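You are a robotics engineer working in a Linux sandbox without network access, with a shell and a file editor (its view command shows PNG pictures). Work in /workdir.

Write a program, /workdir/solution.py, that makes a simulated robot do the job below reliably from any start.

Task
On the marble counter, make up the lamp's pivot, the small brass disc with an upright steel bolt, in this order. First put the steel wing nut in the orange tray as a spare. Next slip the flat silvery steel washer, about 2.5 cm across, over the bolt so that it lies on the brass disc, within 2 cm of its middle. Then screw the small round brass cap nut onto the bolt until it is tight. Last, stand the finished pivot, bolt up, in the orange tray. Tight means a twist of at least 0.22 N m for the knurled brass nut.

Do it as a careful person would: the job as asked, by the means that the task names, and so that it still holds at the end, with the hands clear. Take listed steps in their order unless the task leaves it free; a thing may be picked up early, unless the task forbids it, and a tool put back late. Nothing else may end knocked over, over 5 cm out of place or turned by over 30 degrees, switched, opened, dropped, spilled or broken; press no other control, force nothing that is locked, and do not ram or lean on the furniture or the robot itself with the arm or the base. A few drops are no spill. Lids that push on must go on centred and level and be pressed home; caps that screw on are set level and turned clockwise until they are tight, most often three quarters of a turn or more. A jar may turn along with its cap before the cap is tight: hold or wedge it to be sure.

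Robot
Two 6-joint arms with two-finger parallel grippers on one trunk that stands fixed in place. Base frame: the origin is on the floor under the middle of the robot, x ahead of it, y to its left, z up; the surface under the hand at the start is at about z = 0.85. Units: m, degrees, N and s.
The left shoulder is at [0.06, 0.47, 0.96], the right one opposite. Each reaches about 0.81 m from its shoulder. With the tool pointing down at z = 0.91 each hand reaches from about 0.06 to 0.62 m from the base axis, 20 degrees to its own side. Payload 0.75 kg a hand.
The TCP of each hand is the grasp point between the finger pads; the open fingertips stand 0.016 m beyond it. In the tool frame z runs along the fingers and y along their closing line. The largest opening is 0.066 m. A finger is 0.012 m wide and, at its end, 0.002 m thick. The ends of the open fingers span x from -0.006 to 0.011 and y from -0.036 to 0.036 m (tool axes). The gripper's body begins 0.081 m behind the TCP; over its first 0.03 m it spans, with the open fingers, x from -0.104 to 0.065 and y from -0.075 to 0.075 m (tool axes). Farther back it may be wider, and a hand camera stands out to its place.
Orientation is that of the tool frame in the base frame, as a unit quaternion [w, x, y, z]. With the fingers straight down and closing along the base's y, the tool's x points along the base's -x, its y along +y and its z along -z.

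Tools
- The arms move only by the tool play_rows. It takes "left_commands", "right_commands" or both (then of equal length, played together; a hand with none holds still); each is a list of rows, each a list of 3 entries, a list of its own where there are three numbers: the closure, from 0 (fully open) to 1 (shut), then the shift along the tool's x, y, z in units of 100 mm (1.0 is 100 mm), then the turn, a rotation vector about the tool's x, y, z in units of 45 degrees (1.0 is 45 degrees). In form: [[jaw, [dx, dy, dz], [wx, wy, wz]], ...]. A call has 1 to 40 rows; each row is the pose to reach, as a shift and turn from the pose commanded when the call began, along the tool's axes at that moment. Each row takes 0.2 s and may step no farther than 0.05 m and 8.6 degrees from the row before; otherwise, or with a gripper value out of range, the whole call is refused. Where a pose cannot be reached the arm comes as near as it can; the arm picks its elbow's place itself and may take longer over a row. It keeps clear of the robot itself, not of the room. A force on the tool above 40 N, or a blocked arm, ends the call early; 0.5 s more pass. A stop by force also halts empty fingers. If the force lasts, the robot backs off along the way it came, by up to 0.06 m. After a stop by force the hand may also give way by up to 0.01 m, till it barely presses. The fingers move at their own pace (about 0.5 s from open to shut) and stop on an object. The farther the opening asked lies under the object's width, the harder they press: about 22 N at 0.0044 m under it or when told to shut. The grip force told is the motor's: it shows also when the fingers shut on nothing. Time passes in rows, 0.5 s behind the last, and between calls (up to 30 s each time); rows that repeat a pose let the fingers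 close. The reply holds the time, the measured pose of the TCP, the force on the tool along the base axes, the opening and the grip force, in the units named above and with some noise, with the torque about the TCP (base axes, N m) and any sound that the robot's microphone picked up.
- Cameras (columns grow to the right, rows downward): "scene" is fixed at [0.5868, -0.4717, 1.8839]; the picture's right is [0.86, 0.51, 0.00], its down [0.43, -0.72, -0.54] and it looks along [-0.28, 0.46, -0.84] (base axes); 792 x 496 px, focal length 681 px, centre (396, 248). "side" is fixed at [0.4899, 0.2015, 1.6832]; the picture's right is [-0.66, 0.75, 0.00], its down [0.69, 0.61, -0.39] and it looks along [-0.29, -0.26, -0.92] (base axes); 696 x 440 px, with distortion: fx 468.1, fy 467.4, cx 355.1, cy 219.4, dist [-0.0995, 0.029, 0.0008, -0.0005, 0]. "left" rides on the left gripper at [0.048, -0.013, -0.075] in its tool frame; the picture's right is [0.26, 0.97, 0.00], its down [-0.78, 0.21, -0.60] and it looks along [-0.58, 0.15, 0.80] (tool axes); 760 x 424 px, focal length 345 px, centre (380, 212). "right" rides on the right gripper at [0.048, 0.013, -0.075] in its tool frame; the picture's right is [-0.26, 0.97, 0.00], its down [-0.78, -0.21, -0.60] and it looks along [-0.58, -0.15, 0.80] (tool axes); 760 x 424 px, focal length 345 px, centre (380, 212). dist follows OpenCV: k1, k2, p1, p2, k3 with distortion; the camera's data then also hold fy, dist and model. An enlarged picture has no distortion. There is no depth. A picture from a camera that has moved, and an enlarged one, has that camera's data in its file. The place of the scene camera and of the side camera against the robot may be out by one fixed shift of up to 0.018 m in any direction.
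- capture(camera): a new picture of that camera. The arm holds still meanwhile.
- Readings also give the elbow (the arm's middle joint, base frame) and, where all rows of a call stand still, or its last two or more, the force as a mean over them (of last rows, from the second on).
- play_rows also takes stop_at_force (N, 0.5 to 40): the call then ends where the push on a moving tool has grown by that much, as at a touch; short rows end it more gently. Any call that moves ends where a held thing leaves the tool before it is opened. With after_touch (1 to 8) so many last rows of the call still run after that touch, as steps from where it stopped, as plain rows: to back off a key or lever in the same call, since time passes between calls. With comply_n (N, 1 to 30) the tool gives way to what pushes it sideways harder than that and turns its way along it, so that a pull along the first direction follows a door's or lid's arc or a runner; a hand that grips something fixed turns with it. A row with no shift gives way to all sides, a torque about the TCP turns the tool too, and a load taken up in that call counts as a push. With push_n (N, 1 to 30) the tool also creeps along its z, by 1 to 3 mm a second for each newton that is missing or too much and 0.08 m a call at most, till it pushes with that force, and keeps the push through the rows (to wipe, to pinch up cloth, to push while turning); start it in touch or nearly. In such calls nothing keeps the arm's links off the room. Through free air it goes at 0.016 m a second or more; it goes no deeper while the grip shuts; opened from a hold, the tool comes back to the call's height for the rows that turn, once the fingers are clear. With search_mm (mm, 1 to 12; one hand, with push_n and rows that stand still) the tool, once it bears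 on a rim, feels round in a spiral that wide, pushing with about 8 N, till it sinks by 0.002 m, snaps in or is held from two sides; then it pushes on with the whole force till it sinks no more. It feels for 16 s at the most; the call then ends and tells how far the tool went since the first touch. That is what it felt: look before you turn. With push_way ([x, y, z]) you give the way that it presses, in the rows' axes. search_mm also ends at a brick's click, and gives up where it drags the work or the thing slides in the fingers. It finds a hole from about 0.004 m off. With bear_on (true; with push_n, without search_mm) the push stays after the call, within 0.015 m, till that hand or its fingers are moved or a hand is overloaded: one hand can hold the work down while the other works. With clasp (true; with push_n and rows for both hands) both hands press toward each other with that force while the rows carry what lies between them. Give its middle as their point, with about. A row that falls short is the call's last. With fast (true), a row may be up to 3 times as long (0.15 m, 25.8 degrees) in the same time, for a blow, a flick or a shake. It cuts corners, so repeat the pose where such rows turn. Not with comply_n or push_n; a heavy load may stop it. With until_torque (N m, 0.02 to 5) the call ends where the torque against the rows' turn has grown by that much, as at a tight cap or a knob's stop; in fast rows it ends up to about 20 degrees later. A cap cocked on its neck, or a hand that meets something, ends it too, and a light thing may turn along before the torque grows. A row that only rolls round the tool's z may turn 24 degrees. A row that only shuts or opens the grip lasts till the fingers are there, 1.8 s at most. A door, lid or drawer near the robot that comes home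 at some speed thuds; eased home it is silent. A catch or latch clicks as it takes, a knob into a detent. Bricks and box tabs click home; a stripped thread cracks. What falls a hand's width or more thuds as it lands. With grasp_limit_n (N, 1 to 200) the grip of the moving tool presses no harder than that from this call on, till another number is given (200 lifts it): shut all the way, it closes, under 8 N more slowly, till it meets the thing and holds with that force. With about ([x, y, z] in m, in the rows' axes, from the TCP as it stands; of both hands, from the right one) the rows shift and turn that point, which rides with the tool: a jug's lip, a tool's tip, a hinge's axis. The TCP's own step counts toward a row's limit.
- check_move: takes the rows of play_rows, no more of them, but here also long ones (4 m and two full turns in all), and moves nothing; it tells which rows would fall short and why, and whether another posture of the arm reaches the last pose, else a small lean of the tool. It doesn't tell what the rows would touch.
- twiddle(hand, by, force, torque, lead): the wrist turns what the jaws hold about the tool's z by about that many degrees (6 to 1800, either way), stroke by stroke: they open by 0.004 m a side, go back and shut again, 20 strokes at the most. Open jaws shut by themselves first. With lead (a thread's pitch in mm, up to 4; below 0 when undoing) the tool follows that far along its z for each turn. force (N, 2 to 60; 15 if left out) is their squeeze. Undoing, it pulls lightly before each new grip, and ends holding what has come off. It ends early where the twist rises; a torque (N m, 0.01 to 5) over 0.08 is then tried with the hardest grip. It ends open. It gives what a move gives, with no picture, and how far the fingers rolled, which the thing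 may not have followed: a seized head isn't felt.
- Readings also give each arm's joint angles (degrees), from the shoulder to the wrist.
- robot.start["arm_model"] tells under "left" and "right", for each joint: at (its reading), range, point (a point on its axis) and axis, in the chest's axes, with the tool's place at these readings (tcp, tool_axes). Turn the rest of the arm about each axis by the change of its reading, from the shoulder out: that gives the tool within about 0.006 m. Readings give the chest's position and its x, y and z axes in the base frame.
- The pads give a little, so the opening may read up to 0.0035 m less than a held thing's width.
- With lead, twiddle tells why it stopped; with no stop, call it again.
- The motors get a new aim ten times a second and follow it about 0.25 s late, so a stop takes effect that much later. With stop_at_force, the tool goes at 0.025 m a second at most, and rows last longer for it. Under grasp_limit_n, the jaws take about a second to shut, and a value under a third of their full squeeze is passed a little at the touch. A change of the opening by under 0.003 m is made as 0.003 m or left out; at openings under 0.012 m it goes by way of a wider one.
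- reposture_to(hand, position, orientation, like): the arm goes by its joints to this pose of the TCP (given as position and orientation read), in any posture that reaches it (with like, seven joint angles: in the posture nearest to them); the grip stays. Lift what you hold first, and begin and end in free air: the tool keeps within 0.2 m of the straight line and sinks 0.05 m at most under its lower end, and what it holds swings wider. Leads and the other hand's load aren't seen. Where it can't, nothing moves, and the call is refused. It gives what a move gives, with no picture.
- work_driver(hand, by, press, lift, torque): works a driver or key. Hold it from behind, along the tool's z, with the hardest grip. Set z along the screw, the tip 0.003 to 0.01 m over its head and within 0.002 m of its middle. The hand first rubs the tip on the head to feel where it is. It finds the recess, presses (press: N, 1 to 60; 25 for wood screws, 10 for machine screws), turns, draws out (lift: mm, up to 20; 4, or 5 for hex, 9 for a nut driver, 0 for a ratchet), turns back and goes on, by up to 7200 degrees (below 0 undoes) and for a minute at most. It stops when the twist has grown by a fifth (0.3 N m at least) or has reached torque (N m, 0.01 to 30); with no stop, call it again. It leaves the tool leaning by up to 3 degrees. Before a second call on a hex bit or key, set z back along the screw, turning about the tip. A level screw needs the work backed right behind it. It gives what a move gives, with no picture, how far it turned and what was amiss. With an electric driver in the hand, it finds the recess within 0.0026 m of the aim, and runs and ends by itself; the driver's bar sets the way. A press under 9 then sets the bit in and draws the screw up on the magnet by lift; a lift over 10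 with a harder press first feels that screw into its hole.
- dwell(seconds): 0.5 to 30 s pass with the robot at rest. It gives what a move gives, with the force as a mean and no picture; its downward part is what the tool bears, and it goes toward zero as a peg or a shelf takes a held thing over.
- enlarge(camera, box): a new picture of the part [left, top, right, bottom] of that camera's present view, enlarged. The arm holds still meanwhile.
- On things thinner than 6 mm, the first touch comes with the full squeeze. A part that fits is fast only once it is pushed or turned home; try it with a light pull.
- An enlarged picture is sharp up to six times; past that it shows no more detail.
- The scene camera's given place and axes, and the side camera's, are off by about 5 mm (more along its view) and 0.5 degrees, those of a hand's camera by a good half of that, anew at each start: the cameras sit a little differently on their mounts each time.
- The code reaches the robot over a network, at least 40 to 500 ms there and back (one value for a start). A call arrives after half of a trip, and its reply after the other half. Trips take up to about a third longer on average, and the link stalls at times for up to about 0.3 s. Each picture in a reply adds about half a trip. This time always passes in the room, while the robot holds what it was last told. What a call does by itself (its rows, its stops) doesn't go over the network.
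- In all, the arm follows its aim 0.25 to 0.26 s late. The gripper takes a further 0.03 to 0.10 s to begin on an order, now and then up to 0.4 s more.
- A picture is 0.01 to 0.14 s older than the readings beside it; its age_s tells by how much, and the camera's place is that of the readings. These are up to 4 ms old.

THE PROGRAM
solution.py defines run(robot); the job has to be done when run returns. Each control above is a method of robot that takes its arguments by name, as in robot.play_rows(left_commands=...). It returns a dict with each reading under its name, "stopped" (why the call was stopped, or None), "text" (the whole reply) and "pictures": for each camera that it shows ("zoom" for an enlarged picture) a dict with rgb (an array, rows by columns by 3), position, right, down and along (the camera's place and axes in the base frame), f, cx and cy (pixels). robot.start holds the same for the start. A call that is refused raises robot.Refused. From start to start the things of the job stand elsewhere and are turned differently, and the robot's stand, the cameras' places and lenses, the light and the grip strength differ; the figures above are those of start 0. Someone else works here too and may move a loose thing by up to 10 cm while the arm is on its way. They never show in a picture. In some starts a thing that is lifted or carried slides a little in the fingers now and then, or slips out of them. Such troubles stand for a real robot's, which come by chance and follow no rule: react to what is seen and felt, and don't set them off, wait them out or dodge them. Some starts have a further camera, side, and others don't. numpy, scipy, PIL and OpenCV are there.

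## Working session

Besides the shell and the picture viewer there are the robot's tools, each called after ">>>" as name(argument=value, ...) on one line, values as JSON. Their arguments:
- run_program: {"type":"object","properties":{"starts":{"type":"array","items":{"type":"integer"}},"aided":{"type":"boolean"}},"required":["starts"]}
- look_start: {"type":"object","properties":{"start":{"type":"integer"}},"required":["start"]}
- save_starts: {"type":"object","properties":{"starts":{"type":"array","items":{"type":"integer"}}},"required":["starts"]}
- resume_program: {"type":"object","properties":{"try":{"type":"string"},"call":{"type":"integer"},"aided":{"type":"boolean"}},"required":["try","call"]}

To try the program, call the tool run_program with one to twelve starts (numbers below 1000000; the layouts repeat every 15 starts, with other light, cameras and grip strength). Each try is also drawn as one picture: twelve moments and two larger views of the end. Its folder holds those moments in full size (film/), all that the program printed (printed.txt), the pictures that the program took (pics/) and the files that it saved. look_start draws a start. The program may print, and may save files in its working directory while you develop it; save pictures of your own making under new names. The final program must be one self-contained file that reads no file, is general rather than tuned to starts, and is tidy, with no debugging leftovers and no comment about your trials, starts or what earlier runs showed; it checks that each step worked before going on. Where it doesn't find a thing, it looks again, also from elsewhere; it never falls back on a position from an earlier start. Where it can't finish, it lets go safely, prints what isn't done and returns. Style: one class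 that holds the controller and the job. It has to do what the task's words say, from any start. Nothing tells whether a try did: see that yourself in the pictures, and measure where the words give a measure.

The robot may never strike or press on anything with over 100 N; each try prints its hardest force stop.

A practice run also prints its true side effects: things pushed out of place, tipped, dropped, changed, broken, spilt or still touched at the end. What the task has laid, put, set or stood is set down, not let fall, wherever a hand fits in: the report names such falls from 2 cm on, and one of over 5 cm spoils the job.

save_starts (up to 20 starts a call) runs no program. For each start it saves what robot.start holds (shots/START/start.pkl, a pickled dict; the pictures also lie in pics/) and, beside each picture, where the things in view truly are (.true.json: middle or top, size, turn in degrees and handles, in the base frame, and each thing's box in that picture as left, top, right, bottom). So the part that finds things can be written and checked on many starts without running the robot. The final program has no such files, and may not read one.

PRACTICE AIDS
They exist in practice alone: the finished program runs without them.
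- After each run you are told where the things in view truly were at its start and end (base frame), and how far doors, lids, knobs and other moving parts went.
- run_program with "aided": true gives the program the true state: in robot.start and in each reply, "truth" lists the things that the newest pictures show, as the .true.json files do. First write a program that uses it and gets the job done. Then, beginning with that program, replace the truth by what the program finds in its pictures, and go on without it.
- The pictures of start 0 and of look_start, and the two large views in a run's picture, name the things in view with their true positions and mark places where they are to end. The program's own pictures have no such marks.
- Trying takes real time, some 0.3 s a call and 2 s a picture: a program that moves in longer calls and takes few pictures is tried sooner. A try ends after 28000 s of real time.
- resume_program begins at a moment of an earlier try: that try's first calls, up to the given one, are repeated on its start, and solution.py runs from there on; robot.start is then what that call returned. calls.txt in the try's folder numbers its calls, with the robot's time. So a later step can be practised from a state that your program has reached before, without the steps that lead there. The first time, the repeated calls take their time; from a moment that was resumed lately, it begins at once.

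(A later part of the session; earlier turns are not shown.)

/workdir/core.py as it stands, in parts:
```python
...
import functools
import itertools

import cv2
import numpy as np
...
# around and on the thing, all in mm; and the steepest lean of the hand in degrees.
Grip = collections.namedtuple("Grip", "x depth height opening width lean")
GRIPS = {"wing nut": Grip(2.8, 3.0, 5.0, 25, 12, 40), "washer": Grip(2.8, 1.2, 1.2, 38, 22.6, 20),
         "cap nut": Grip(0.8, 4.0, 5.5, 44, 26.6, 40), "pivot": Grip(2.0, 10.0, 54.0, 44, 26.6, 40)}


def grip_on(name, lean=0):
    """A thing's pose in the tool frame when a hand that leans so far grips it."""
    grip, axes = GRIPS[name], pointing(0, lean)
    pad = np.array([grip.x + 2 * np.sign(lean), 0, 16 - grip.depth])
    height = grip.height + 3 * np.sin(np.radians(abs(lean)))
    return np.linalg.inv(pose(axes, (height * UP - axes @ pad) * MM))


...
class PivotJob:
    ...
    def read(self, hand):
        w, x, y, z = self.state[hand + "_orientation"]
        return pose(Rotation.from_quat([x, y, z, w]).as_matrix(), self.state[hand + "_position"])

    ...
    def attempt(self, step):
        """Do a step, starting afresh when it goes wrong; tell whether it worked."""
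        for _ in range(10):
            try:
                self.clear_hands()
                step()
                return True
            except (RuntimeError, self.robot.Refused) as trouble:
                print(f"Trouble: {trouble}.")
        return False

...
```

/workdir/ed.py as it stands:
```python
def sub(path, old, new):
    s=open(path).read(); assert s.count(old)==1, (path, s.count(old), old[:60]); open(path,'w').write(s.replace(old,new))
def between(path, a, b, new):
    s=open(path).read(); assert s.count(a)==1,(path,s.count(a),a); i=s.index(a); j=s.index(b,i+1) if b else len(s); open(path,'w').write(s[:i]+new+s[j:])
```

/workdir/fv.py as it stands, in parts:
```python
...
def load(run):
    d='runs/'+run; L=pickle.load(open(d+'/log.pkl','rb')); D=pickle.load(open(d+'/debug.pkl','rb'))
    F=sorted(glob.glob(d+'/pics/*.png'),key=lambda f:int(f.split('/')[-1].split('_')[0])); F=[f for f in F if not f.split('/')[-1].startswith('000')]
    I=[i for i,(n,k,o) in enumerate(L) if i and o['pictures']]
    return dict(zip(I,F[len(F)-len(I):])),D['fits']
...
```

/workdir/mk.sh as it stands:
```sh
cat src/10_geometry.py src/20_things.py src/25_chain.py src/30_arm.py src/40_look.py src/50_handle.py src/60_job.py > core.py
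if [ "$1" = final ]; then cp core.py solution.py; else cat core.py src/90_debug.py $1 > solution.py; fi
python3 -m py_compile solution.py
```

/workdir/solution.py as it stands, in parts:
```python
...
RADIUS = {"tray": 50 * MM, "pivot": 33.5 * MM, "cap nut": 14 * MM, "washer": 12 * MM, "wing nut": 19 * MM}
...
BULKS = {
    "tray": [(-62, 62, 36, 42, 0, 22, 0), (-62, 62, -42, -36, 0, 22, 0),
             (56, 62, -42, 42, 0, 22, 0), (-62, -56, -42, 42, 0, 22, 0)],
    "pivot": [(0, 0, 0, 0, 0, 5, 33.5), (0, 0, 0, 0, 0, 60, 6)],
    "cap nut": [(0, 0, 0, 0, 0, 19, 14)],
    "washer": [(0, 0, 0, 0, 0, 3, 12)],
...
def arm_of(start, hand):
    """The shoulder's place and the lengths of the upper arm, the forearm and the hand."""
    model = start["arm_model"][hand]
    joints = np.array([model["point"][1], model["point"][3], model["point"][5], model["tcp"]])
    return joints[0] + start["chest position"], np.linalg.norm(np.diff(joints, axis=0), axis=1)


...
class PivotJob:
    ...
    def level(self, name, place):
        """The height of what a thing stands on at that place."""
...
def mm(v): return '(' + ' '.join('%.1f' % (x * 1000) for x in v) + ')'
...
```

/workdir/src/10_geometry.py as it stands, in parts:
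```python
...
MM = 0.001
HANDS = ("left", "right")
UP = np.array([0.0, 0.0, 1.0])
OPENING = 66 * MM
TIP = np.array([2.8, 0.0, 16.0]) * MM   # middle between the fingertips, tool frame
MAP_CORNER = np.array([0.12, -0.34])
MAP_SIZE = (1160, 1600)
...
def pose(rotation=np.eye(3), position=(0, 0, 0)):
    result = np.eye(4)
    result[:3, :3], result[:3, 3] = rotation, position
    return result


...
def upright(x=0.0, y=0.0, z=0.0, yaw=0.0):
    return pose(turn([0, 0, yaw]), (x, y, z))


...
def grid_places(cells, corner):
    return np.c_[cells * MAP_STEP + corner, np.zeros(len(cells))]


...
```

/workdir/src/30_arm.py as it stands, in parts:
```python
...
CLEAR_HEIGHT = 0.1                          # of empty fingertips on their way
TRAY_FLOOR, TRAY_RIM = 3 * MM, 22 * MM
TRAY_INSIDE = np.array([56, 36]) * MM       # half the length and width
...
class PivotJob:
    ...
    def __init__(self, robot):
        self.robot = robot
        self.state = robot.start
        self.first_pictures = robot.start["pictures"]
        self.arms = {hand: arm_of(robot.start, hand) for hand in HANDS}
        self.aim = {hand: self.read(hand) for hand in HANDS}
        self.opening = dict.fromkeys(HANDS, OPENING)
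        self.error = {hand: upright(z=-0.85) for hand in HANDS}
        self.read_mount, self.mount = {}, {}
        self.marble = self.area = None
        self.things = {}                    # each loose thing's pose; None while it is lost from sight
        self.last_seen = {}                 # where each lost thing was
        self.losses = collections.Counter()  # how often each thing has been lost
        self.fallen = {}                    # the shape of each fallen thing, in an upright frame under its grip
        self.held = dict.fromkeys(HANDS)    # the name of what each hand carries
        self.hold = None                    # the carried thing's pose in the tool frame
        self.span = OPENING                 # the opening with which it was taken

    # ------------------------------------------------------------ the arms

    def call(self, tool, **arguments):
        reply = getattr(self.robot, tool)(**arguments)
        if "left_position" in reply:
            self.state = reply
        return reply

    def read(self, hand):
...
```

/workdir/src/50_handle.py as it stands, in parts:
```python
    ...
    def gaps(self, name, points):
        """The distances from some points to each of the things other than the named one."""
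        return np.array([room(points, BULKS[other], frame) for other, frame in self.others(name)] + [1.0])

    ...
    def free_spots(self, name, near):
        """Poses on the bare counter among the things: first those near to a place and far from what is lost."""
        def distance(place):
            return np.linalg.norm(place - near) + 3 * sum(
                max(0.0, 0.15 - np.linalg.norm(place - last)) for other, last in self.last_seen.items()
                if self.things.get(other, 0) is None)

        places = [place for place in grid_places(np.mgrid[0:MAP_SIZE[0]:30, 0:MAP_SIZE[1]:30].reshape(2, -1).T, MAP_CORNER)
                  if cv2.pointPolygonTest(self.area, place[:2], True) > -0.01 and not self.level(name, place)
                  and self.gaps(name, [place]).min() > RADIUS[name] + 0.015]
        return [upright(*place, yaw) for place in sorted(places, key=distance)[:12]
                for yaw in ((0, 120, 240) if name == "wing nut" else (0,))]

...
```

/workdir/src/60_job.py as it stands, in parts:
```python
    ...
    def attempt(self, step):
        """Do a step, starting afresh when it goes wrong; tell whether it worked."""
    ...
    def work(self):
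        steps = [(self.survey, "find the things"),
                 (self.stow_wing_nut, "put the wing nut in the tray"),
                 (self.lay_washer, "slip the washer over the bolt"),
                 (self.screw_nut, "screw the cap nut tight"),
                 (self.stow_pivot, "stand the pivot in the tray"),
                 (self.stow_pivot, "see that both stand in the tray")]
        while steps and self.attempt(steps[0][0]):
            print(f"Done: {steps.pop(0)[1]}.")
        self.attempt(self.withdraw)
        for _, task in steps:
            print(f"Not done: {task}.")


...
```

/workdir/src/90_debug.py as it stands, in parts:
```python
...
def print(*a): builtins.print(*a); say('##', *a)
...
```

>>> run_program(starts=[45,46,47,48,49,50,51,52,54,56,57,59], aided=true)

```text
start 45: the program ran to its end; ended at 802 s after 618 calls; force stops 0; side effects: none; picture: runs/027_start45/film.png
truly, at the start (base frame, m): wing nut middle [0.332, 0.106, 0.86], turned 119.0 degrees; orange sponge dish middle [0.351, -0.04, 0.861], turned 51.0 degrees; washer middle [0.429, 0.06, 0.851], turned 166.0 degrees; brass pivot disc middle [0.451, 0.174, 0.88], turned 18.0 degrees; orange sponge dish top [0.351, -0.04, 0.853], turned 51.0 degrees; knurled brass nut middle [0.38, 0.2, 0.859], turned -90.0 degrees; plywood offcut middle [0.353, -0.302, 0.856], turned -90.0 degrees; lamp arm middle [0.533, 0.338, 0.882], turned -172.0 degrees; lamp arm middle [0.523, 0.418, 0.882], turned -166.0 degrees; crumpled clear wrapper middle [0.65, 0.083, 0.854]
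truly, at the end (base frame, m): wing nut middle [0.373, -0.014, 0.863], turned 141.0 degrees; orange sponge dish middle [0.351, -0.04, 0.861], turned 51.0 degrees; washer middle [0.34, -0.05, 0.86], turned 72.0 degrees; brass pivot disc middle [0.339, -0.051, 0.884], turned -77.0 degrees; orange sponge dish top [0.351, -0.04, 0.853], turned 51.0 degrees; plywood offcut middle [0.353, -0.302, 0.856], turned -90.0 degrees; lamp arm middle [0.523, 0.418, 0.882], turned -166.0 degrees; lamp arm middle [0.533, 0.338, 0.882], turned -172.0 degrees; knurled brass nut middle [0.339, -0.051, 0.912], turned -8.0 degrees; white carrier bag middle [0.485, 0.599, 0.877]; heat gun middle [0.472, 0.7, 0.881], turned -98.0 degrees; two-pin lamp plug middle [0.649, 0.256, 0.857], turned -90.0 degrees
Done: find the things.
Done: put the wing nut in the tray.
Done: slip the washer over the bolt.
Twist on the cap nut: 0.40 N m.
Done: screw the cap nut tight.
Done: stand the pivot in the tray.
Done: see that both stand in the tray.

start 46: the program ran to its end; ended at 798 s after 648 calls; force stops 0; side effects: none; picture: runs/027_start46/film.png
truly, at the start (base frame, m): wing nut middle [0.37, 0.029, 0.86], turned 112.0 degrees; orange sponge dish middle [0.338, -0.083, 0.861], turned -166.0 degrees; washer middle [0.283, 0.155, 0.851], turned 48.0 degrees; brass pivot disc middle [0.392, 0.106, 0.88], turned -68.0 degrees; orange sponge dish top [0.338, -0.083, 0.853], turned -166.0 degrees; knurled brass nut middle [0.33, 0.2, 0.859], turned -90.0 degrees; lamp arm middle [0.483, 0.338, 0.882], turned -172.0 degrees; lamp arm middle [0.473, 0.418, 0.882], turned -166.0 degrees; plywood offcut middle [0.303, -0.302, 0.856], turned -90.0 degrees; two-pin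 lamp plug middle [0.599, 0.256, 0.857], turned -90.0 degrees; brass hub cover middle [0.652, 0.362, 0.913], turned -172.0 degrees; crumpled clear wrapper middle [0.6, 0.083, 0.854]; long brown board middle [0.681, 0.25, 0.877], turned -75.0 degrees; white carrier bag middle [0.435, 0.599, 0.877]; pale wood strip middle [0.74, 0.185, 0.884], turned -77.0 degrees; wood block middle [0.666, 0.013, 0.861], turned -90.0 degrees
truly, at the end (base frame, m): wing nut middle [0.308, -0.09, 0.863], turned 60.0 degrees; orange sponge dish middle [0.338, -0.083, 0.861], turned -166.0 degrees; washer middle [0.357, -0.079, 0.86], turned -14.0 degrees; brass pivot disc middle [0.356, -0.079, 0.884], turned -128.0 degrees; orange sponge dish top [0.338, -0.083, 0.853], turned -166.0 degrees; plywood offcut middle [0.303, -0.302, 0.856], turned -90.0 degrees; lamp arm middle [0.473, 0.418, 0.882], turned -166.0 degrees; lamp arm middle [0.483, 0.338, 0.882], turned -172.0 degrees; white carrier bag middle [0.435, 0.599, 0.877]; knurled brass nut middle [0.356, -0.079, 0.913], turned 18.0 degrees; two-pin lamp plug middle [0.599, 0.256, 0.857], turned -90.0 degrees; brass hub cover middle [0.652, 0.362, 0.913], turned -172.0 degrees; heat gun middle [0.422, 0.7, 0.881], turned -98.0 degrees; heat gun cord middle [0.279, 0.433, 0.585]
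truly, parts that move: left cupboard door turns from 0 (shut) to 100 (open) degrees: 2.2 at the start, 2.2 to 2.2 on the way, 2.2 at the end
Done: find the things.
Done: put the wing nut in the tray.
Done: slip the washer over the bolt.
Twist on the cap nut: 0.38 N m.
Done: screw the cap nut tight.
Done: stand the pivot in the tray.
Done: see that both stand in the tray.

start 47: the program ran to its end; ended at 1031 s after 706 calls; force stops 0; side effects: none; picture: runs/027_start47/film.png
truly, at the start (base frame, m): wing nut middle [0.328, -0.04, 0.86], turned -89.0 degrees; orange sponge dish middle [0.464, -0.086, 0.861], turned -105.0 degrees; washer middle [0.432, 0.075, 0.851], turned -77.0 degrees; brass pivot disc middle [0.478, 0.142, 0.88], turned -9.0 degrees; orange sponge dish top [0.464, -0.086, 0.853], turned -105.0 degrees; knurled brass nut middle [0.38, 0.15, 0.859], turned -90.0 degrees; lamp arm middle [0.533, 0.288, 0.882], turned -172.0 degrees; lamp arm middle [0.523, 0.368, 0.882], turned -166.0 degrees; plywood offcut middle [0.353, -0.352, 0.856], turned -90.0 degrees; two-pin lamp plug middle [0.649, 0.206, 0.857], turned -90.0 degrees; white carrier bag middle [0.485, 0.549, 0.877]; brass hub cover middle [0.702, 0.312, 0.913], turned -172.0 degrees; crumpled clear wrapper middle [0.65, 0.033, 0.854]; long brown board middle [0.731, 0.2, 0.877], turned -75.0 degrees
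truly, at the end (base frame, m): wing nut middle [0.455, -0.124, 0.863], turned 164.0 degrees; orange sponge dish middle [0.463, -0.093, 0.861], turned -105.0 degrees; washer middle [0.465, -0.078, 0.86], turned -143.0 degrees; brass pivot disc middle [0.465, -0.077, 0.884], turned -76.0 degrees; orange sponge dish top [0.463, -0.093, 0.853], turned -105.0 degrees; plywood offcut middle [0.353, -0.352, 0.856], turned -90.0 degrees; lamp arm middle [0.523, 0.368, 0.882], turned -166.0 degrees; white carrier bag middle [0.485, 0.549, 0.877]; lamp arm middle [0.533, 0.288, 0.882], turned -172.0 degrees; knurled brass nut middle [0.465, -0.077, 0.912], turned 16.0 degrees; heat gun middle [0.472, 0.65, 0.881], turned -98.0 degrees; heat gun cord middle [0.329, 0.383, 0.585]
truly, parts that move: left cupboard door turns from 0 (shut) to 100 (open) degrees: 2.2 at the start, 2.2 to 2.2 on the way, 2.2 at the end
Done: find the things.
Trouble: the wing nut is not where it was expected.
Done: put the wing nut in the tray.
Done: slip the washer over the bolt.
Twist on the cap nut: 0.45 N m.
Done: screw the cap nut tight.
Done: stand the pivot in the tray.
Done: see that both stand in the tray.

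start 48: the program ran to its end; ended at 929 s after 710 calls; force stops 0; side effects: none; picture: runs/027_start48/film.png
truly, at the start (base frame, m): wing nut middle [0.447, 0.071, 0.86], turned -148.0 degrees; orange sponge dish middle [0.332, -0.063, 0.861], turned 88.0 degrees; washer middle [0.367, 0.043, 0.851], turned -88.0 degrees; brass pivot disc middle [0.408, 0.17, 0.88], turned -119.0 degrees; orange sponge dish top [0.332, -0.063, 0.853], turned 88.0 degrees; knurled brass nut middle [0.33, 0.2, 0.859], turned -90.0 degrees; plywood offcut middle [0.303, -0.302, 0.856], turned -90.0 degrees; lamp arm middle [0.483, 0.338, 0.882], turned -172.0 degrees; lamp arm middle [0.473, 0.418, 0.882], turned -166.0 degrees; crumpled clear wrapper middle [0.6, 0.083, 0.854]; two-pin lamp plug middle [0.599, 0.256, 0.857], turned -90.0 degrees; wood block middle [0.666, 0.013, 0.861], turned -90.0 degrees
truly, at the end (base frame, m): wing nut middle [0.331, -0.028, 0.863], turned 133.0 degrees; orange sponge dish middle [0.332, -0.063, 0.861], turned 88.0 degrees; washer middle [0.331, -0.08, 0.86], turned -78.0 degrees; brass pivot disc middle [0.33, -0.08, 0.884], turned -126.0 degrees; orange sponge dish top [0.332, -0.063, 0.853], turned 88.0 degrees; plywood offcut middle [0.303, -0.302, 0.856], turned -90.0 degrees; lamp arm middle [0.473, 0.418, 0.882], turned -166.0 degrees; lamp arm middle [0.483, 0.338, 0.882], turned -172.0 degrees; white carrier bag middle [0.435, 0.599, 0.877]; knurled brass nut middle [0.33, -0.08, 0.912], turned 74.0 degrees; two-pin lamp plug middle [0.599, 0.256, 0.857], turned -90.0 degrees; heat gun middle [0.422, 0.7, 0.881], turned -98.0 degrees; heat gun cord middle [0.279, 0.433, 0.585]
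truly, parts that move: left cupboard door turns from 0 (shut) to 100 (open) degrees: 2.2 at the start, 2.2 to 2.2 on the way, 2.2 at the end
Done: find the things.
Done: put the wing nut in the tray.
Done: slip the washer over the bolt.
Twist on the cap nut: 0.38 N m.
Done: screw the cap nut tight.
Done: stand the pivot in the tray.
Done: see that both stand in the tray.

start 49: the program ran to its end; ended at 763 s after 605 calls; force stops 0; side effects: none; picture: runs/027_start49/film.png
truly, at the start (base frame, m): wing nut middle [0.291, 0.191, 0.86], turned -35.0 degrees; orange sponge dish middle [0.4, 0.016, 0.861], turned 178.0 degrees; washer middle [0.27, 0.118, 0.851], turned -120.0 degrees; brass pivot disc middle [0.39, 0.142, 0.88], turned 141.0 degrees; orange sponge dish top [0.4, 0.016, 0.853], turned 178.0 degrees; plywood offcut middle [0.303, -0.252, 0.856], turned -90.0 degrees; knurled brass nut middle [0.33, 0.25, 0.859], turned -90.0 degrees; lamp arm middle [0.483, 0.388, 0.882], turned -172.0 degrees; lamp arm middle [0.473, 0.468, 0.882], turned -166.0 degrees; crumpled clear wrapper middle [0.6, 0.133, 0.854]; wood block middle [0.666, 0.063, 0.861], turned -90.0 degrees; two-pin lamp plug middle [0.599, 0.306, 0.857], turned -90.0 degrees
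truly, at the end (base frame, m): wing nut middle [0.368, 0.015, 0.863], turned -92.0 degrees; orange sponge dish middle [0.4, 0.016, 0.861], turned 178.0 degrees; washer middle [0.416, 0.015, 0.86], turned -123.0 degrees; brass pivot disc middle [0.415, 0.014, 0.884], turned 124.0 degrees; orange sponge dish top [0.4, 0.016, 0.853], turned 178.0 degrees; plywood offcut middle [0.303, -0.252, 0.856], turned -90.0 degrees; lamp arm middle [0.483, 0.388, 0.882], turned -172.0 degrees; lamp arm middle [0.473, 0.468, 0.882], turned -166.0 degrees; white carrier bag middle [0.435, 0.649, 0.877]; two-pin lamp plug middle [0.599, 0.306, 0.857], turned -90.0 degrees; knurled brass nut middle [0.415, 0.014, 0.912], turned 58.0 degrees
Done: find the things.
Trouble: the wing nut is not where it was expected.
Done: put the wing nut in the tray.
Done: slip the washer over the bolt.
Twist on the cap nut: 0.39 N m.
Done: screw the cap nut tight.
Done: stand the pivot in the tray.
Done: see that both stand in the tray.

start 50: the program ran to its end; ended at 1040 s after 751 calls; force stops 0; side effects: none; picture: runs/027_start50/film.png
truly, at the start (base frame, m): wing nut middle [0.287, 0.005, 0.86], turned -102.0 degrees; orange sponge dish middle [0.417, -0.096, 0.861], turned -82.0 degrees; washer middle [0.444, 0.1, 0.851], turned 129.0 degrees; brass pivot disc middle [0.416, 0.187, 0.88], turned -178.0 degrees; orange sponge dish top [0.417, -0.096, 0.853], turned -82.0 degrees; lamp arm middle [0.483, 0.338, 0.882], turned -172.0 degrees; lamp arm middle [0.473, 0.418, 0.882], turned -166.0 degrees; knurled brass nut middle [0.33, 0.2, 0.859], turned -90.0 degrees; brass hub cover middle [0.652, 0.362, 0.913], turned -172.0 degrees; two-pin lamp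 plug middle [0.599, 0.256, 0.857], turned -90.0 degrees; small grub screw middle [0.532, 0.54, 0.884], turned -90.0 degrees; plywood offcut middle [0.303, -0.302, 0.856], turned -90.0 degrees; long brown board middle [0.681, 0.25, 0.877], turned -75.0 degrees; white carrier bag middle [0.435, 0.599, 0.877]; short batten middle [0.595, 0.535, 0.861], turned -75.0 degrees; crumpled clear wrapper middle [0.6, 0.083, 0.854]
truly, at the end (base frame, m): wing nut middle [0.422, -0.129, 0.863], turned -172.0 degrees; orange sponge dish middle [0.417, -0.096, 0.861], turned -82.0 degrees; washer middle [0.414, -0.076, 0.86], turned -170.0 degrees; brass pivot disc middle [0.413, -0.076, 0.884], turned -109.0 degrees; orange sponge dish top [0.417, -0.096, 0.853], turned -82.0 degrees; plywood offcut middle [0.303, -0.302, 0.856], turned -90.0 degrees; lamp arm middle [0.473, 0.418, 0.882], turned -166.0 degrees; lamp arm middle [0.483, 0.338, 0.882], turned -172.0 degrees; white carrier bag middle [0.435, 0.599, 0.877]; knurled brass nut middle [0.413, -0.076, 0.912], turned -3.0 degrees; two-pin lamp plug middle [0.599, 0.256, 0.857], turned -90.0 degrees; brass hub cover middle [0.652, 0.362, 0.913], turned -172.0 degrees; heat gun middle [0.422, 0.7, 0.881], turned -98.0 degrees; heat gun cord middle [0.279, 0.433, 0.585]
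Done: find the things.
Done: put the wing nut in the tray.
Trouble: the washer caught on something on its way down.
Trouble: the washer does not sit well in the fingers.
Done: slip the washer over the bolt.
Twist on the cap nut: 0.42 N m.
Done: screw the cap nut tight.
Done: stand the pivot in the tray.
Done: see that both stand in the tray.

start 51: the program ran to its end; ended at 814 s after 660 calls; force stops 0; side effects: none; picture: runs/027_start51/film.png
truly, at the start (base frame, m): wing nut middle [0.3, 0.063, 0.86], turned -13.0 degrees; orange sponge dish middle [0.413, -0.071, 0.861], turned 72.0 degrees; washer middle [0.284, 0.168, 0.851], turned 144.0 degrees; brass pivot disc middle [0.369, 0.126, 0.88], turned -94.0 degrees; orange sponge dish top [0.413, -0.071, 0.853], turned 72.0 degrees; knurled brass nut middle [0.33, 0.2, 0.859], turned -90.0 degrees; plywood offcut middle [0.303, -0.302, 0.856], turned -90.0 degrees; lamp arm middle [0.483, 0.338, 0.882], turned -172.0 degrees; lamp arm middle [0.473, 0.418, 0.882], turned -166.0 degrees; crumpled clear wrapper middle [0.6, 0.083, 0.854]; two-pin lamp plug middle [0.599, 0.257, 0.857], turned -90.0 degrees; wood block middle [0.666, 0.013, 0.861], turned -90.0 degrees; brass hub cover middle [0.652, 0.362, 0.913], turned -172.0 degrees
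truly, at the end (base frame, m): wing nut middle [0.403, -0.103, 0.863], turned -18.0 degrees; orange sponge dish middle [0.413, -0.071, 0.861], turned 72.0 degrees; washer middle [0.418, -0.054, 0.86], turned 128.0 degrees; brass pivot disc middle [0.417, -0.054, 0.884], turned -124.0 degrees; orange sponge dish top [0.413, -0.071, 0.853], turned 72.0 degrees; plywood offcut middle [0.303, -0.302, 0.856], turned -90.0 degrees; lamp arm middle [0.473, 0.418, 0.882], turned -166.0 degrees; lamp arm middle [0.483, 0.338, 0.882], turned -172.0 degrees; white carrier bag middle [0.435, 0.599, 0.877]; knurled brass nut middle [0.417, -0.054, 0.912], turned 43.0 degrees; two-pin lamp plug middle [0.599, 0.257, 0.857], turned -90.0 degrees; brass hub cover middle [0.652, 0.362, 0.913], turned -172.0 degrees; heat gun middle [0.422, 0.7, 0.881], turned -98.0 degrees; heat gun cord middle [0.279, 0.433, 0.585]
truly, parts that move: left cupboard door turns from 0 (shut) to 100 (open) degrees: 2.2 at the start, 2.2 to 2.2 on the way, 2.2 at the end
Done: find the things.
Trouble: the wing nut is not where it was expected.
Done: put the wing nut in the tray.
Done: slip the washer over the bolt.
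Twist on the cap nut: 0.44 N m.
Done: screw the cap nut tight.
Done: stand the pivot in the tray.
Done: see that both stand in the tray.

start 52: the program ran to its end; ended at 778 s after 600 calls; force stops 0; side effects: none; picture: runs/027_start52/film.png
truly, at the start (base frame, m): wing nut middle [0.286, -0.004, 0.86], turned -164.0 degrees; orange sponge dish middle [0.394, 0.049, 0.861], turned -168.0 degrees; washer middle [0.287, 0.198, 0.851], turned 174.0 degrees; brass pivot disc middle [0.357, 0.166, 0.88], turned -177.0 degrees; orange sponge dish top [0.394, 0.049, 0.853], turned -168.0 degrees; knurled brass nut middle [0.33, 0.25, 0.859], turned -90.0 degrees; lamp arm middle [0.483, 0.388, 0.882], turned -172.0 degrees; plywood offcut middle [0.303, -0.252, 0.856], turned -90.0 degrees; lamp arm middle [0.473, 0.468, 0.882], turned -166.0 degrees; two-pin lamp plug middle [0.599, 0.306, 0.857], turned -90.0 degrees; brass hub cover middle [0.652, 0.412, 0.913], turned -172.0 degrees; white carrier bag middle [0.435, 0.649, 0.877]; crumpled clear wrapper middle [0.6, 0.133, 0.854]; long brown board middle [0.681, 0.3, 0.877], turned -75.0 degrees; wood block middle [0.666, 0.063, 0.861], turned -90.0 degrees
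truly, at the end (base frame, m): wing nut middle [0.362, 0.041, 0.863], turned 101.0 degrees; orange sponge dish middle [0.394, 0.049, 0.861], turned -168.0 degrees; washer middle [0.41, 0.053, 0.86], turned 159.0 degrees; brass pivot disc middle [0.409, 0.052, 0.884], turned 168.0 degrees; orange sponge dish top [0.394, 0.049, 0.853], turned -168.0 degrees; plywood offcut middle [0.303, -0.252, 0.856], turned -90.0 degrees; lamp arm middle [0.483, 0.388, 0.882], turned -172.0 degrees; lamp arm middle [0.473, 0.468, 0.882], turned -166.0 degrees; white carrier bag middle [0.435, 0.649, 0.877]; knurled brass nut middle [0.409, 0.052, 0.913], turned 65.0 degrees; two-pin lamp plug middle [0.599, 0.306, 0.857], turned -90.0 degrees; brass hub cover middle [0.652, 0.412, 0.913], turned -172.0 degrees
truly, parts that move: left cupboard door turns from 0 (shut) to 100 (open) degrees: 2.2 at the start, 2.2 to 2.2 on the way, 2.2 at the end
Done: find the things.
Done: put the wing nut in the tray.
Done: slip the washer over the bolt.
Twist on the cap nut: 0.37 N m.
Done: screw the cap nut tight.
Done: stand the pivot in the tray.
Done: see that both stand in the tray.

start 54: the program ran to its end; ended at 811 s after 650 calls; force stops 0; side effects: none; picture: runs/027_start54/film.png
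truly, at the start (base frame, m): wing nut middle [0.275, -0.109, 0.86], turned 11.0 degrees; orange sponge dish middle [0.418, -0.081, 0.861], turned 96.0 degrees; washer middle [0.387, 0.215, 0.851], turned -64.0 degrees; brass pivot disc middle [0.355, 0.101, 0.88], turned -11.0 degrees; orange sponge dish top [0.418, -0.081, 0.853], turned 96.0 degrees; knurled brass nut middle [0.33, 0.2, 0.859], turned -90.0 degrees; plywood offcut middle [0.303, -0.302, 0.856], turned -90.0 degrees; lamp arm middle [0.483, 0.338, 0.882], turned -172.0 degrees; lamp arm middle [0.473, 0.418, 0.882], turned -166.0 degrees; two-pin lamp plug middle [0.599, 0.257, 0.857], turned -90.0 degrees; crumpled clear wrapper middle [0.6, 0.083, 0.854]; brass hub cover middle [0.652, 0.362, 0.913], turned -172.0 degrees; long brown board middle [0.681, 0.25, 0.877], turned -75.0 degrees
truly, at the end (base frame, m): wing nut middle [0.422, -0.115, 0.863], turned 6.0 degrees; orange sponge dish middle [0.418, -0.08, 0.861], turned 96.0 degrees; washer middle [0.413, -0.064, 0.86], turned -152.0 degrees; brass pivot disc middle [0.412, -0.065, 0.884], turned -53.0 degrees; orange sponge dish top [0.418, -0.08, 0.853], turned 96.0 degrees; plywood offcut middle [0.303, -0.302, 0.856], turned -90.0 degrees; lamp arm middle [0.473, 0.418, 0.882], turned -166.0 degrees; lamp arm middle [0.483, 0.338, 0.882], turned -172.0 degrees; white carrier bag middle [0.435, 0.599, 0.877]; knurled brass nut middle [0.412, -0.065, 0.912], turned 24.0 degrees; two-pin lamp plug middle [0.599, 0.257, 0.857], turned -90.0 degrees; brass hub cover middle [0.652, 0.362, 0.913], turned -172.0 degrees; heat gun middle [0.422, 0.7, 0.881], turned -98.0 degrees; heat gun cord middle [0.279, 0.433, 0.585]
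truly, parts that move: left cupboard door turns from 0 (shut) to 100 (open) degrees: 2.2 at the start, 2.2 to 2.2 on the way, 2.2 at the end; mixer tap spout turns from 0 (shut) to 60 (open) degrees: 0 at the start, 0 to 0 on the way, 0 at the end
Done: find the things.
Done: put the wing nut in the tray.
Done: slip the washer over the bolt.
Twist on the cap nut: 0.38 N m.
Done: screw the cap nut tight.
Done: stand the pivot in the tray.
Done: see that both stand in the tray.

start 56: the program ran to its end; ended at 773 s after 650 calls; force stops 0; side effects: none; picture: runs/027_start56/film.png
truly, at the start (base frame, m): wing nut middle [0.274, 0.145, 0.86], turned -133.0 degrees; orange sponge dish middle [0.361, -0.093, 0.861], turned 9.0 degrees; washer middle [0.315, 0.085, 0.851], turned 63.0 degrees; brass pivot disc middle [0.401, 0.062, 0.88], turned 8.0 degrees; orange sponge dish top [0.361, -0.093, 0.853], turned 9.0 degrees; lamp arm middle [0.483, 0.338, 0.882], turned -172.0 degrees; knurled brass nut middle [0.33, 0.2, 0.859], turned -90.0 degrees; lamp arm middle [0.473, 0.418, 0.882], turned -166.0 degrees; two-pin lamp plug middle [0.599, 0.257, 0.857], turned -90.0 degrees; brass hub cover middle [0.652, 0.362, 0.913], turned -172.0 degrees; plywood offcut middle [0.303, -0.302, 0.856], turned -90.0 degrees; long brown board middle [0.681, 0.25, 0.877], turned -75.0 degrees; crumpled clear wrapper middle [0.6, 0.083, 0.854]; white carrier bag middle [0.435, 0.599, 0.877]; short batten middle [0.595, 0.535, 0.861], turned -75.0 degrees; black lamp lead middle [0.749, 0.295, 0.888]
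truly, at the end (base frame, m): wing nut middle [0.395, -0.088, 0.863], turned -125.0 degrees; orange sponge dish middle [0.361, -0.093, 0.861], turned 9.0 degrees; washer middle [0.345, -0.095, 0.86], turned 26.0 degrees; brass pivot disc middle [0.343, -0.095, 0.884], turned -51.0 degrees; orange sponge dish top [0.361, -0.093, 0.853], turned 9.0 degrees; plywood offcut middle [0.303, -0.302, 0.856], turned -90.0 degrees; lamp arm middle [0.473, 0.418, 0.882], turned -166.0 degrees; lamp arm middle [0.483, 0.338, 0.882], turned -172.0 degrees; white carrier bag middle [0.435, 0.599, 0.877]; knurled brass nut middle [0.343, -0.095, 0.913], turned 12.0 degrees; two-pin lamp plug middle [0.599, 0.257, 0.857], turned -90.0 degrees; short batten middle [0.595, 0.535, 0.861], turned -75.0 degrees; brass hub cover middle [0.652, 0.362, 0.913], turned -172.0 degrees
Done: find the things.
Done: put the wing nut in the tray.
Done: slip the washer over the bolt.
Twist on the cap nut: 0.40 N m.
Done: screw the cap nut tight.
Done: stand the pivot in the tray.
Done: see that both stand in the tray.

start 57: the program ran to its end; ended at 775 s after 543 calls; force stops 0; side effects: none; picture: runs/027_start57/film.png
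truly, at the start (base frame, m): wing nut middle [0.335, 0.047, 0.86], turned 123.0 degrees; orange sponge dish middle [0.412, -0.104, 0.861], turned -177.0 degrees; washer middle [0.284, 0.095, 0.851], turned 66.0 degrees; brass pivot disc middle [0.36, 0.127, 0.88], turned 122.0 degrees; orange sponge dish top [0.412, -0.104, 0.853], turned -177.0 degrees; knurled brass nut middle [0.33, 0.2, 0.859], turned -90.0 degrees; plywood offcut middle [0.303, -0.302, 0.856], turned -90.0 degrees; lamp arm middle [0.483, 0.338, 0.882], turned -172.0 degrees; lamp arm middle [0.473, 0.418, 0.882], turned -166.0 degrees; crumpled clear wrapper middle [0.6, 0.083, 0.854]; two-pin lamp plug middle [0.599, 0.256, 0.857], turned -90.0 degrees; wood block middle [0.666, 0.013, 0.861], turned -90.0 degrees
truly, at the end (base frame, m): wing nut middle [0.381, -0.105, 0.863], turned 50.0 degrees; orange sponge dish middle [0.412, -0.104, 0.861], turned -177.0 degrees; washer middle [0.428, -0.104, 0.86], turned 8.0 degrees; brass pivot disc middle [0.427, -0.103, 0.884], turned 47.0 degrees; orange sponge dish top [0.412, -0.104, 0.853], turned -177.0 degrees; plywood offcut middle [0.303, -0.302, 0.856], turned -90.0 degrees; lamp arm middle [0.473, 0.418, 0.882], turned -166.0 degrees; lamp arm middle [0.483, 0.338, 0.882], turned -172.0 degrees; white carrier bag middle [0.435, 0.599, 0.877]; knurled brass nut middle [0.427, -0.103, 0.912], turned -4.0 degrees; two-pin lamp plug middle [0.599, 0.256, 0.857], turned -90.0 degrees; brass hub cover middle [0.652, 0.362, 0.913], turned -172.0 degrees; heat gun middle [0.422, 0.7, 0.881], turned -98.0 degrees; heat gun cord middle [0.279, 0.433, 0.585]
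Done: find the things.
Done: put the wing nut in the tray.
Done: slip the washer over the bolt.
Twist on the cap nut: 0.39 N m.
Done: screw the cap nut tight.
Done: stand the pivot in the tray.
Done: see that both stand in the tray.

start 59: the program ran to its end; ended at 912 s after 699 calls; force stops 0; side effects: none; picture: runs/027_start59/film.png
truly, at the start (base frame, m): wing nut middle [0.279, 0.029, 0.86], turned 155.0 degrees; orange sponge dish middle [0.378, -0.043, 0.861], turned 96.0 degrees; washer middle [0.384, 0.055, 0.851], turned -172.0 degrees; brass pivot disc middle [0.435, 0.116, 0.88], turned 62.0 degrees; orange sponge dish top [0.378, -0.043, 0.853], turned 96.0 degrees; knurled brass nut middle [0.33, 0.2, 0.859], turned -90.0 degrees; plywood offcut middle [0.303, -0.302, 0.856], turned -90.0 degrees; lamp arm middle [0.483, 0.338, 0.882], turned -172.0 degrees; lamp arm middle [0.473, 0.418, 0.882], turned -166.0 degrees; two-pin lamp plug middle [0.599, 0.257, 0.857], turned -90.0 degrees; crumpled clear wrapper middle [0.6, 0.083, 0.854]; brass hub cover middle [0.652, 0.362, 0.913], turned -172.0 degrees; long brown board middle [0.681, 0.25, 0.877], turned -75.0 degrees
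truly, at the end (base frame, m): wing nut middle [0.375, -0.01, 0.863], turned 142.0 degrees; orange sponge dish middle [0.378, -0.043, 0.861], turned 97.0 degrees; washer middle [0.377, -0.058, 0.86], turned 177.0 degrees; brass pivot disc middle [0.376, -0.059, 0.884], turned 33.0 degrees; orange sponge dish top [0.378, -0.043, 0.853], turned 97.0 degrees; plywood offcut middle [0.303, -0.302, 0.856], turned -90.0 degrees; lamp arm middle [0.473, 0.418, 0.882], turned -166.0 degrees; lamp arm middle [0.483, 0.338, 0.882], turned -172.0 degrees; white carrier bag middle [0.435, 0.599, 0.877]; knurled brass nut middle [0.376, -0.059, 0.912], turned 51.0 degrees; two-pin lamp plug middle [0.599, 0.257, 0.857], turned -90.0 degrees; brass hub cover middle [0.652, 0.362, 0.913], turned -172.0 degrees; heat gun middle [0.422, 0.7, 0.881], turned -98.0 degrees; heat gun cord middle [0.279, 0.433, 0.585]
Done: find the things.
Done: put the wing nut in the tray.
Done: slip the washer over the bolt.
Twist on the cap nut: 0.40 N m.
Done: screw the cap nut tight.
Done: stand the pivot in the tray.
Done: see that both stand in the tray.
```

```bash
cd /workdir; grep -B16 -A12 "washer caught" runs/027_start50/out.txt | cut -c1-170; grep -h "twist x" runs/027_*/out.txt | cut -c1-110; grep -h "!!" runs/027_*/out.txt | cut -c5-120 | sort | uniq -c | sort -rn | head; grep -h "real time" runs/027_*/out.txt | awk '{printf $4" "}'
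```

```text
143   lower x4 miss(-0.2 0.6 -3.0) L tips(446.6 99.9 -0.0) z(-0.0 -0.1) r-0 lag(-1 1 -6) F(-0 2 9) w38.0 
144   set_opening x1 L tips(446.7 99.6 0.1) z(0.1 -0.1) r-0 lag(-2 1 -6) F(-10 8 4) w22.6 grip32
144  > put left pivot t417
148   travel x4 L tips(417.4 185.2 78.8) z(0.1 0.1) r5 lag(-1 2 11) F(16 -14 1) w22.6 was@(415 186 80) t0 y129
151   sight_hold x1 q0.78/0.75 hold(3.7 0.3 16.0) up(-1.4 -0.0) was@(415 186 80) t0 y129
152   sight x1 pivot q0.86/0.84 at(416.6 187.0) moved(0.0 0.0) piv@(416 187 30) t0 y-178
154   settle x2 miss(-0.6 -0.4 -1.5) L tips(417.6 186.5 69.5) z(0.9 -0.6) r5 lag(-2 2 9) F(15 -14 1) w22.6
157   sight_hold x1 q0.77/0.78 hold(3.8 0.4 16.0) up(-1.6 -0.0) was@(416 187 71) t1 y129
158   sight x1 pivot q0.82/0.84 at(416.6 186.9) moved(0.0 0.0) piv@(416 187 30) t0 y-178
161   settle x3 miss(-0.1 -0.1 -0.0) L tips(418.0 185.3 66.0) z(2.0 -2.1) r5 lag(-0 1 10) F(16 -12 1) w22.6
163   lower x2 miss(0.3 -1.0 -0.5) L tips(417.3 186.5 62.0) z(1.7 -1.8) r5 lag(-0 1 -4) F(-7 5 -0) w22.6 was@(417 187 63) t2 y129
168   settle x5 miss(0.2 0.2 1.8) L tips(417.8 185.0 64.2) z(1.9 -1.7) r5 lag(1 -2 5) F(-3 4 -3) w22.6
171   lower x3 miss(0.1 0.5 1.1) L tips(417.4 185.0 60.4) z(1.4 -1.2) r5 lag(0 -1 -2) F(-14 12 -2) w22.6 was@(417 186 61) t2 y128
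176   lower x5 miss(-1.6 1.5 -0.8) L tips(418.7 184.3 56.8) z(1.3 -1.0) r5 lag(-2 0 -11) F(-5 5 9) w22.6 was@(418 185 58) t39 y121
181   press x1 -10.8 L tips(418.5 184.0 54.6) z(1.3 -1.3) r5 lag(-2 1 -6) F(1 -1 8) w22.1
181   lower x5 miss(-1.4 1.8 -46.6) L tips(418.5 184.0 54.6) z(1.3 -1.3) r5 lag(-2 1 -6) F(1 -1 8) w22.1 was@(418 185 57) t52 y110
181 ## Trouble: the washer caught on something on its way down.
181 > clear_hands  t544
181  > put left t544
184   travel x3 L tips(435.2 111.6 50.1) z(1.2 -0.9) r-0 lag(0 -2 -3) F(-14 16 -2) w22.1 was@(434 112 52) t52 y110
187   sight_hold x1 q0.15/0.88 hold(3.8 0.4 16.0) up(-1.6 -0.0) was@(434 112 52) t52 y110
187  > let_go left t567
208   press x1 -3.6 L tips(437.9 110.8 7.6) z(1.6 -1.1) r0 lag(-3 1 -5) F(-7 7 4) w22.1
208   lower x21 miss(-1.1 0.4 -7.6) L tips(437.9 110.8 7.6) z(1.6 -1.1) r0 lag(-3 1 -5) F(-7 7 4) w22.1 was@(435 111 10) t51 y110
209   set_opening x1 L tips(437.9 110.8 7.3) z(1.6 -1.1) r-0 lag(-3 1 -5) F(4 -2 4) w38.2 grip0
211   travel x2 L tips(436.8 112.5 100.3) z(1.7 -0.8) r-0 lag(-2 1 15) F(20 -18 3) w38.2 
213 ## Trouble: the washer does not sit well in the fingers.
213 > clear_hands  t652
213 > lay_washer  t652
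437   twist x4 (-0.11 0.17 0.25 0.32 0.40)L tips(384.9 178.9 83.5) z(-17.7 -37.4) r24 lag(1 1 3) F(1 -2 -1) w2
511   twist x1 (0.14 0.38)L tips(381.7 184.3 85.5) z(-17.1 -37.2) r12 lag(1 -0 4) F(-6 -0 -4) w26.1
548   twist x4 (0.04 0.25 0.34 0.37 0.45)L tips(386.5 182.7 81.4) z(-16.9 -38.3) r24 lag(0 1 3) F(7 -4 -1) w26
552   twist x2 (0.11 0.32 0.38)L tips(384.4 183.2 85.9) z(-17.2 -37.4) r13 lag(-1 1 1) F(4 -2 1) w26.0
454   twist x4 (-0.12 0.25 0.33 0.36 0.39)L tips(383.6 180.0 85.2) z(-18.4 -37.2) r26 lag(1 -0 4) F(-7 2 -2) w
603   twist x3 (-0.13 0.24 0.31 0.42)L tips(380.6 181.6 80.5) z(-15.3 -38.3) r18 lag(0 1 3) F(6 -4 -0) w26.0
527   twist x6 (-0.03 0.24 0.18 0.12 0.33 0.34 0.44)L tips(385.1 183.4 79.4) z(-17.6 -37.7) r34 lag(1 1 3) F(-
489   twist x5 (-0.01 0.14 0.26 0.33 0.37 0.29)L tips(383.2 181.9 82.0) z(-16.9 -37.7) r31 lag(0 1 3) F(3 -2 -
512   twist x4 (-0.01 0.21 0.28 0.32 0.38)L tips(385.2 179.8 79.6) z(-15.9 -38.1) r21 lag(1 1 2) F(-3 -1 -4) w
493   twist x2 (0.10 0.31 0.40)L tips(384.3 183.9 78.3) z(-18.1 -37.2) r15 lag(1 0 4) F(-9 1 -5) w26.1
414   twist x3 (0.08 0.30 0.36 0.39)L tips(383.2 183.1 83.6) z(-16.8 -37.4) r18 lag(-0 2 2) F(1 -1 -1) w26.3
526   twist x3 (0.04 0.27 0.31 0.40)L tips(385.1 183.0 81.2) z(-16.7 -37.8) r20 lag(1 -1 4) F(-1 -0 -3) w26.2
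      1 !! not located 4
      1  !! not located 88
      1   !! not located 569
1830 1868 2077 2028 1841 2170 1868 1816 1872 1831 1751 2008 
```

```bash
cd /workdir && cat > mv.py <<'E'
"""when did things move without being held"""
import pickle,sys,glob,numpy as np
for d in sys.argv[1:]:
    L=pickle.load(open(d+'/log.pkl','rb')); P={}; out=[]
    for i,(t,k,o) in enumerate(L):
        for x in o.get('truth',[]):
            if 'centre' not in x or x['name'] in('wing nut','washer','brass pivot disc','knurled brass nut'): continue
            key=x['name']+(str(round(x['yaw']/3)) if x['name']=='lamp arm' else ''); p=np.array(x['centre'])
            if key in P and np.linalg.norm(p-P[key])>.0019: out.append('%d %s %.0f'%(i,key[:8],np.linalg.norm(p-P[key])*1000)); P[key]=p
            P.setdefault(key,p)
    print(d[5:],out[:12],'maxF %.0f'%max(np.linalg.norm(o[h+'_wrist_force']) for t,k,o in L if 'left_wrist_force' in o for h in('left','right')))
E
python3 mv.py runs/027_*
```

```text
027_start45 [] maxF 32
027_start46 [] maxF 33
027_start47 ['105 orange s 6'] maxF 34
027_start48 [] maxF 31
027_start49 [] maxF 36
027_start50 [] maxF 36
027_start51 [] maxF 38
027_start52 [] maxF 33
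027_start54 [] maxF 39
027_start56 [] maxF 38
027_start57 [] maxF 32
027_start59 [] maxF 34
```

```bash
cd /workdir && python3 - <<'E'
from ed import *
p='src/25_chain.py'
between(p,'Grip = collections.namedtuple','def grip_on','''GRIPS = {
    "wing nut": SimpleNamespace(x=2.8, depth=3.0, height=5.0, opening=25, width=12.0, lean=40),
    "washer": SimpleNamespace(x=2.8, depth=1.2, height=1.2, opening=38, width=22.6, lean=20),
    "cap nut": SimpleNamespace(x=0.8, depth=4.0, height=5.5, opening=44, width=26.6, lean=40),
    "pivot": SimpleNamespace(x=2.0, depth=10.0, height=54.0, opening=44, width=26.6, lean=40),
}


''')
sub('src/10_geometry.py','import itertools\n','import itertools\nfrom types import SimpleNamespace\n')
sub('src/60_job.py','except (RuntimeError, self.robot.Refused) as trouble:','except Exception as trouble:')
sub('src/60_job.py','"""Do a step, starting afresh when it goes wrong; tell whether it worked."""','"""Do a step, beginning again with empty hands whatever goes wrong; tell whether it worked."""')
E
sh mk.sh final; awk 'length>120{print FILENAME":"FNR": "length}' src/[1-6]*.py; python3 -m pyflakes core.py 2>&1 | head -3; python3 - <<'E'
import ast,re,collections
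s=open('/workdir/core.py').read(); t=ast.parse(s)
names=[n.name for n in ast.walk(t) if isinstance(n,ast.FunctionDef)]+[x.id for n in t.body if isinstance(n,ast.Assign) for x in ast.walk(n.targets[0]) if isinstance(x,ast.Name)]
uses=collections.Counter([n.id for n in ast.walk(t) if isinstance(n,ast.Name) and isinstance(n.ctx,ast.Load)]+[n.attr for n in ast.walk(t) if isinstance(n,ast.Attribute)])
print('unused',[n for n in names if not uses[n]])
for f in ast.walk(t):
    if isinstance(f,ast.FunctionDef):
        st={n.id for n in ast.walk(f) if isinstance(n,ast.Name) and isinstance(n.ctx,ast.Store)}|{a.arg for a in f.args.args}; ld={n.id for n in ast.walk(f) if isinstance(n,ast.Name) and isinstance(n.ctx,ast.Load)}
        if st-ld-{'_'}: print(f.name,st-ld-{'_'})
print([f.name for f in ast.walk(t) if isinstance(f,ast.FunctionDef) and not ast.get_docstring(f)])
E
awk 'length>120' core.py; sed -n 316,326p src/10_geometry.py
```

```text
src/50_handle.py:54: 123
src/50_handle.py:75: 122
python3.13: No module named pyflakes
unused ['__init__']
['pose', 'turn_of', 'carry', 'shifted', 'nudged', 'upright', 'camera_pose', 'view_of', 'project', 'sample', 'blur', 'keypoints', 'grid_places', 'rounded', 'wing', 'pixel_size', 'tray_guesses', 'hand_points', 'unit', 'arccos', 'heading', 'run', 'mean', 'improve', 'quality', '__init__', 'call', 'read', 'corrected', 'as_read', 'where', 'width', 'angles', 'set_opening', 'hand_view', 'capture', 'enlarge', 'others', 'shape', 'lose', 'park', 'make_way', 'pick', 'screwing_place', 'lay_washer', 'wrist_roll', 'screw_nut', 'stow_pivot', 'withdraw', 'work', 'over', 'distance']
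        places = [place for place in grid_places(np.mgrid[0:MAP_SIZE[0]:30, 0:MAP_SIZE[1]:30].reshape(2, -1).T, MAP_CORNER)
        unseen = max([box[5] * MM for other, frame in self.things.items() if frame is None for box in BULKS[other]] + [0])
        gap = max(1.0, step * view["K"][0, 0] / 0.1)
        offsets = offset + step * np.array(list(itertools.product(range(-count, count + 1), repeat=3)))
        pixels = project(view, points - offsets[:, None])
        smooth = blur(light, gap * 0.6)
        scores = (sample(smooth, pixels + gap * outward) - sample(smooth, pixels - gap * outward)).mean(1)
        offset, clear = offsets[scores.argmax()], scores.max()
    return shifted(view["T"], offset), clear
```

```bash
cd /workdir && python3 - <<'E'
from ed import *
import glob,re
p='src/50_handle.py'
between(p,'        places = [place for place in grid_places(np.mgrid','        return [upright(*place, yaw)','''        grid = grid_places(np.mgrid[0:MAP_SIZE[0]:30, 0:MAP_SIZE[1]:30].reshape(2, -1).T, MAP_CORNER)
        places = [place for place in grid if cv2.pointPolygonTest(self.area, place[:2], True) > -0.01
                  and not self.level(name, place) and self.gaps(name, [place]).min() > RADIUS[name] + 0.015]
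''')
sub(p,'''        unseen = max([box[5] * MM for other, frame in self.things.items() if frame is None for box in BULKS[other]] + [0])
        rise = max(0.0, unseen + 0.018 - points[:, 2].min())
        while self.gaps(name, points + rise * UP).min() < 0.018:
''','''        unseen = [box[5] * MM for other, frame in self.things.items() if frame is None for box in BULKS[other]]
        rise = max(0.0, max(unseen, default=0) + CLEAR_GAP - points[:, 2].min())
        while self.gaps(name, points + rise * UP).min() < CLEAR_GAP:
''')
p='src/30_arm.py'
sub(p,'''TRAY_FLOOR, TRAY_RIM =''','''CLEAR_GAP = 0.018                           # round a carried thing on its way
TRAY_FLOOR, TRAY_RIM =''')
between(p,'        self.robot = robot\n','    # ------------------------------------------------------------ the arms','''        self.robot = robot
        self.state = robot.start
        self.first_pictures = robot.start["pictures"]
        self.arms = {hand: arm_of(robot.start, hand) for hand in HANDS}
        self.aim = {hand: self.read(hand) for hand in HANDS}
        self.opening = dict.fromkeys(HANDS, OPENING)
        self.error = {hand: upright(z=-COUNTER_HEIGHT) for hand in HANDS}
        self.read_mount, self.mount = {}, {}    # each camera's pose in its tool frame, as told and as measured
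        self.marble = None                      # the map of the marble's pattern
        self.area = None                        # the part of the counter where things may be set down
        self.things = {}                        # each loose thing's pose; None while it is lost from sight
        self.last_seen = {}                     # where each lost thing was
        self.losses = collections.Counter()     # how often each thing has been lost
        self.fallen = {}                        # the shape of each fallen thing, in an upright frame under its grip
        self.held = dict.fromkeys(HANDS)        # the name of what each hand carries
        self.hold = None                        # the carried thing's pose in the tool frame
        self.span = OPENING                     # the opening with which it was taken

''')
sub('src/10_geometry.py','OPENING = 66 * MM\n','COUNTER_HEIGHT = 0.85                   # roughly, in the base frame\nOPENING = 66 * MM\n')
sub('src/60_job.py','''        self.attempt(self.withdraw)
''','''        if not self.attempt(self.withdraw):
            steps.append((self.withdraw, "take the hands clear"))
''')
docs={'carry':'Points given in a frame, in the axes in which that frame is given.',
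'view_of':'The view of a picture that was taken from a pose, free of distortion.',
'rounded':'Points round a level rectangle with round corners, given in mm.',
'tray_guesses':"The poses of orange patches of about the tray's size.",
'read':"A tool's pose as the motors tell it.",
'corrected':'The true pose that goes with a read one.',
'as_read':'The read pose that goes with a true one.',
'hand_view':"The view of a hand's picture, posed by the readings and that hand's last known error.",
'capture':'A picture taken once the arm has come to rest.',
'lose':'Note that a thing is not at the place where it should be.',
'pick':'Grip a thing with the given hold, and feel that it is between the fingers.',
'screwing_place':"The cap nut's start and goals, over and on the bolt of a pivot that stands at that pose.",
'lay_washer':'Carry the washer down the bolt to the disc; from then on it counts as a part of the pivot.',
'screw_nut':'Start the cap nut if it still lies loose, run it down the thread and tighten it.',
'stow_pivot':'See that the wing nut is still in the tray, and stand the pivot beside it.',
'work':'Do the steps in their order, take the hands clear and tell what is not done.'}
for f in sorted(glob.glob('src/[1-6]*.py')):
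    s=open(f).read()
    for n,d in docs.items(): s=re.sub(r'(?m)^( *)def %s\(.*\):\n'%n,lambda m:m[0]+m[1]+'    """'+d+'"""\n',s)
    open(f,'w').write(s)
E
sh mk.sh final; awk 'length>120' solution.py; wc -l solution.py; grep -n -i -E "truth|debug|pickle|open\(|trial run|start [0-9]" solution.py; grep -n "#" solution.py | grep -v -- "-----" | cut -c1-140 | wc -l; cp solution.py final_v1.py
```

```text
1633 solution.py
27
```

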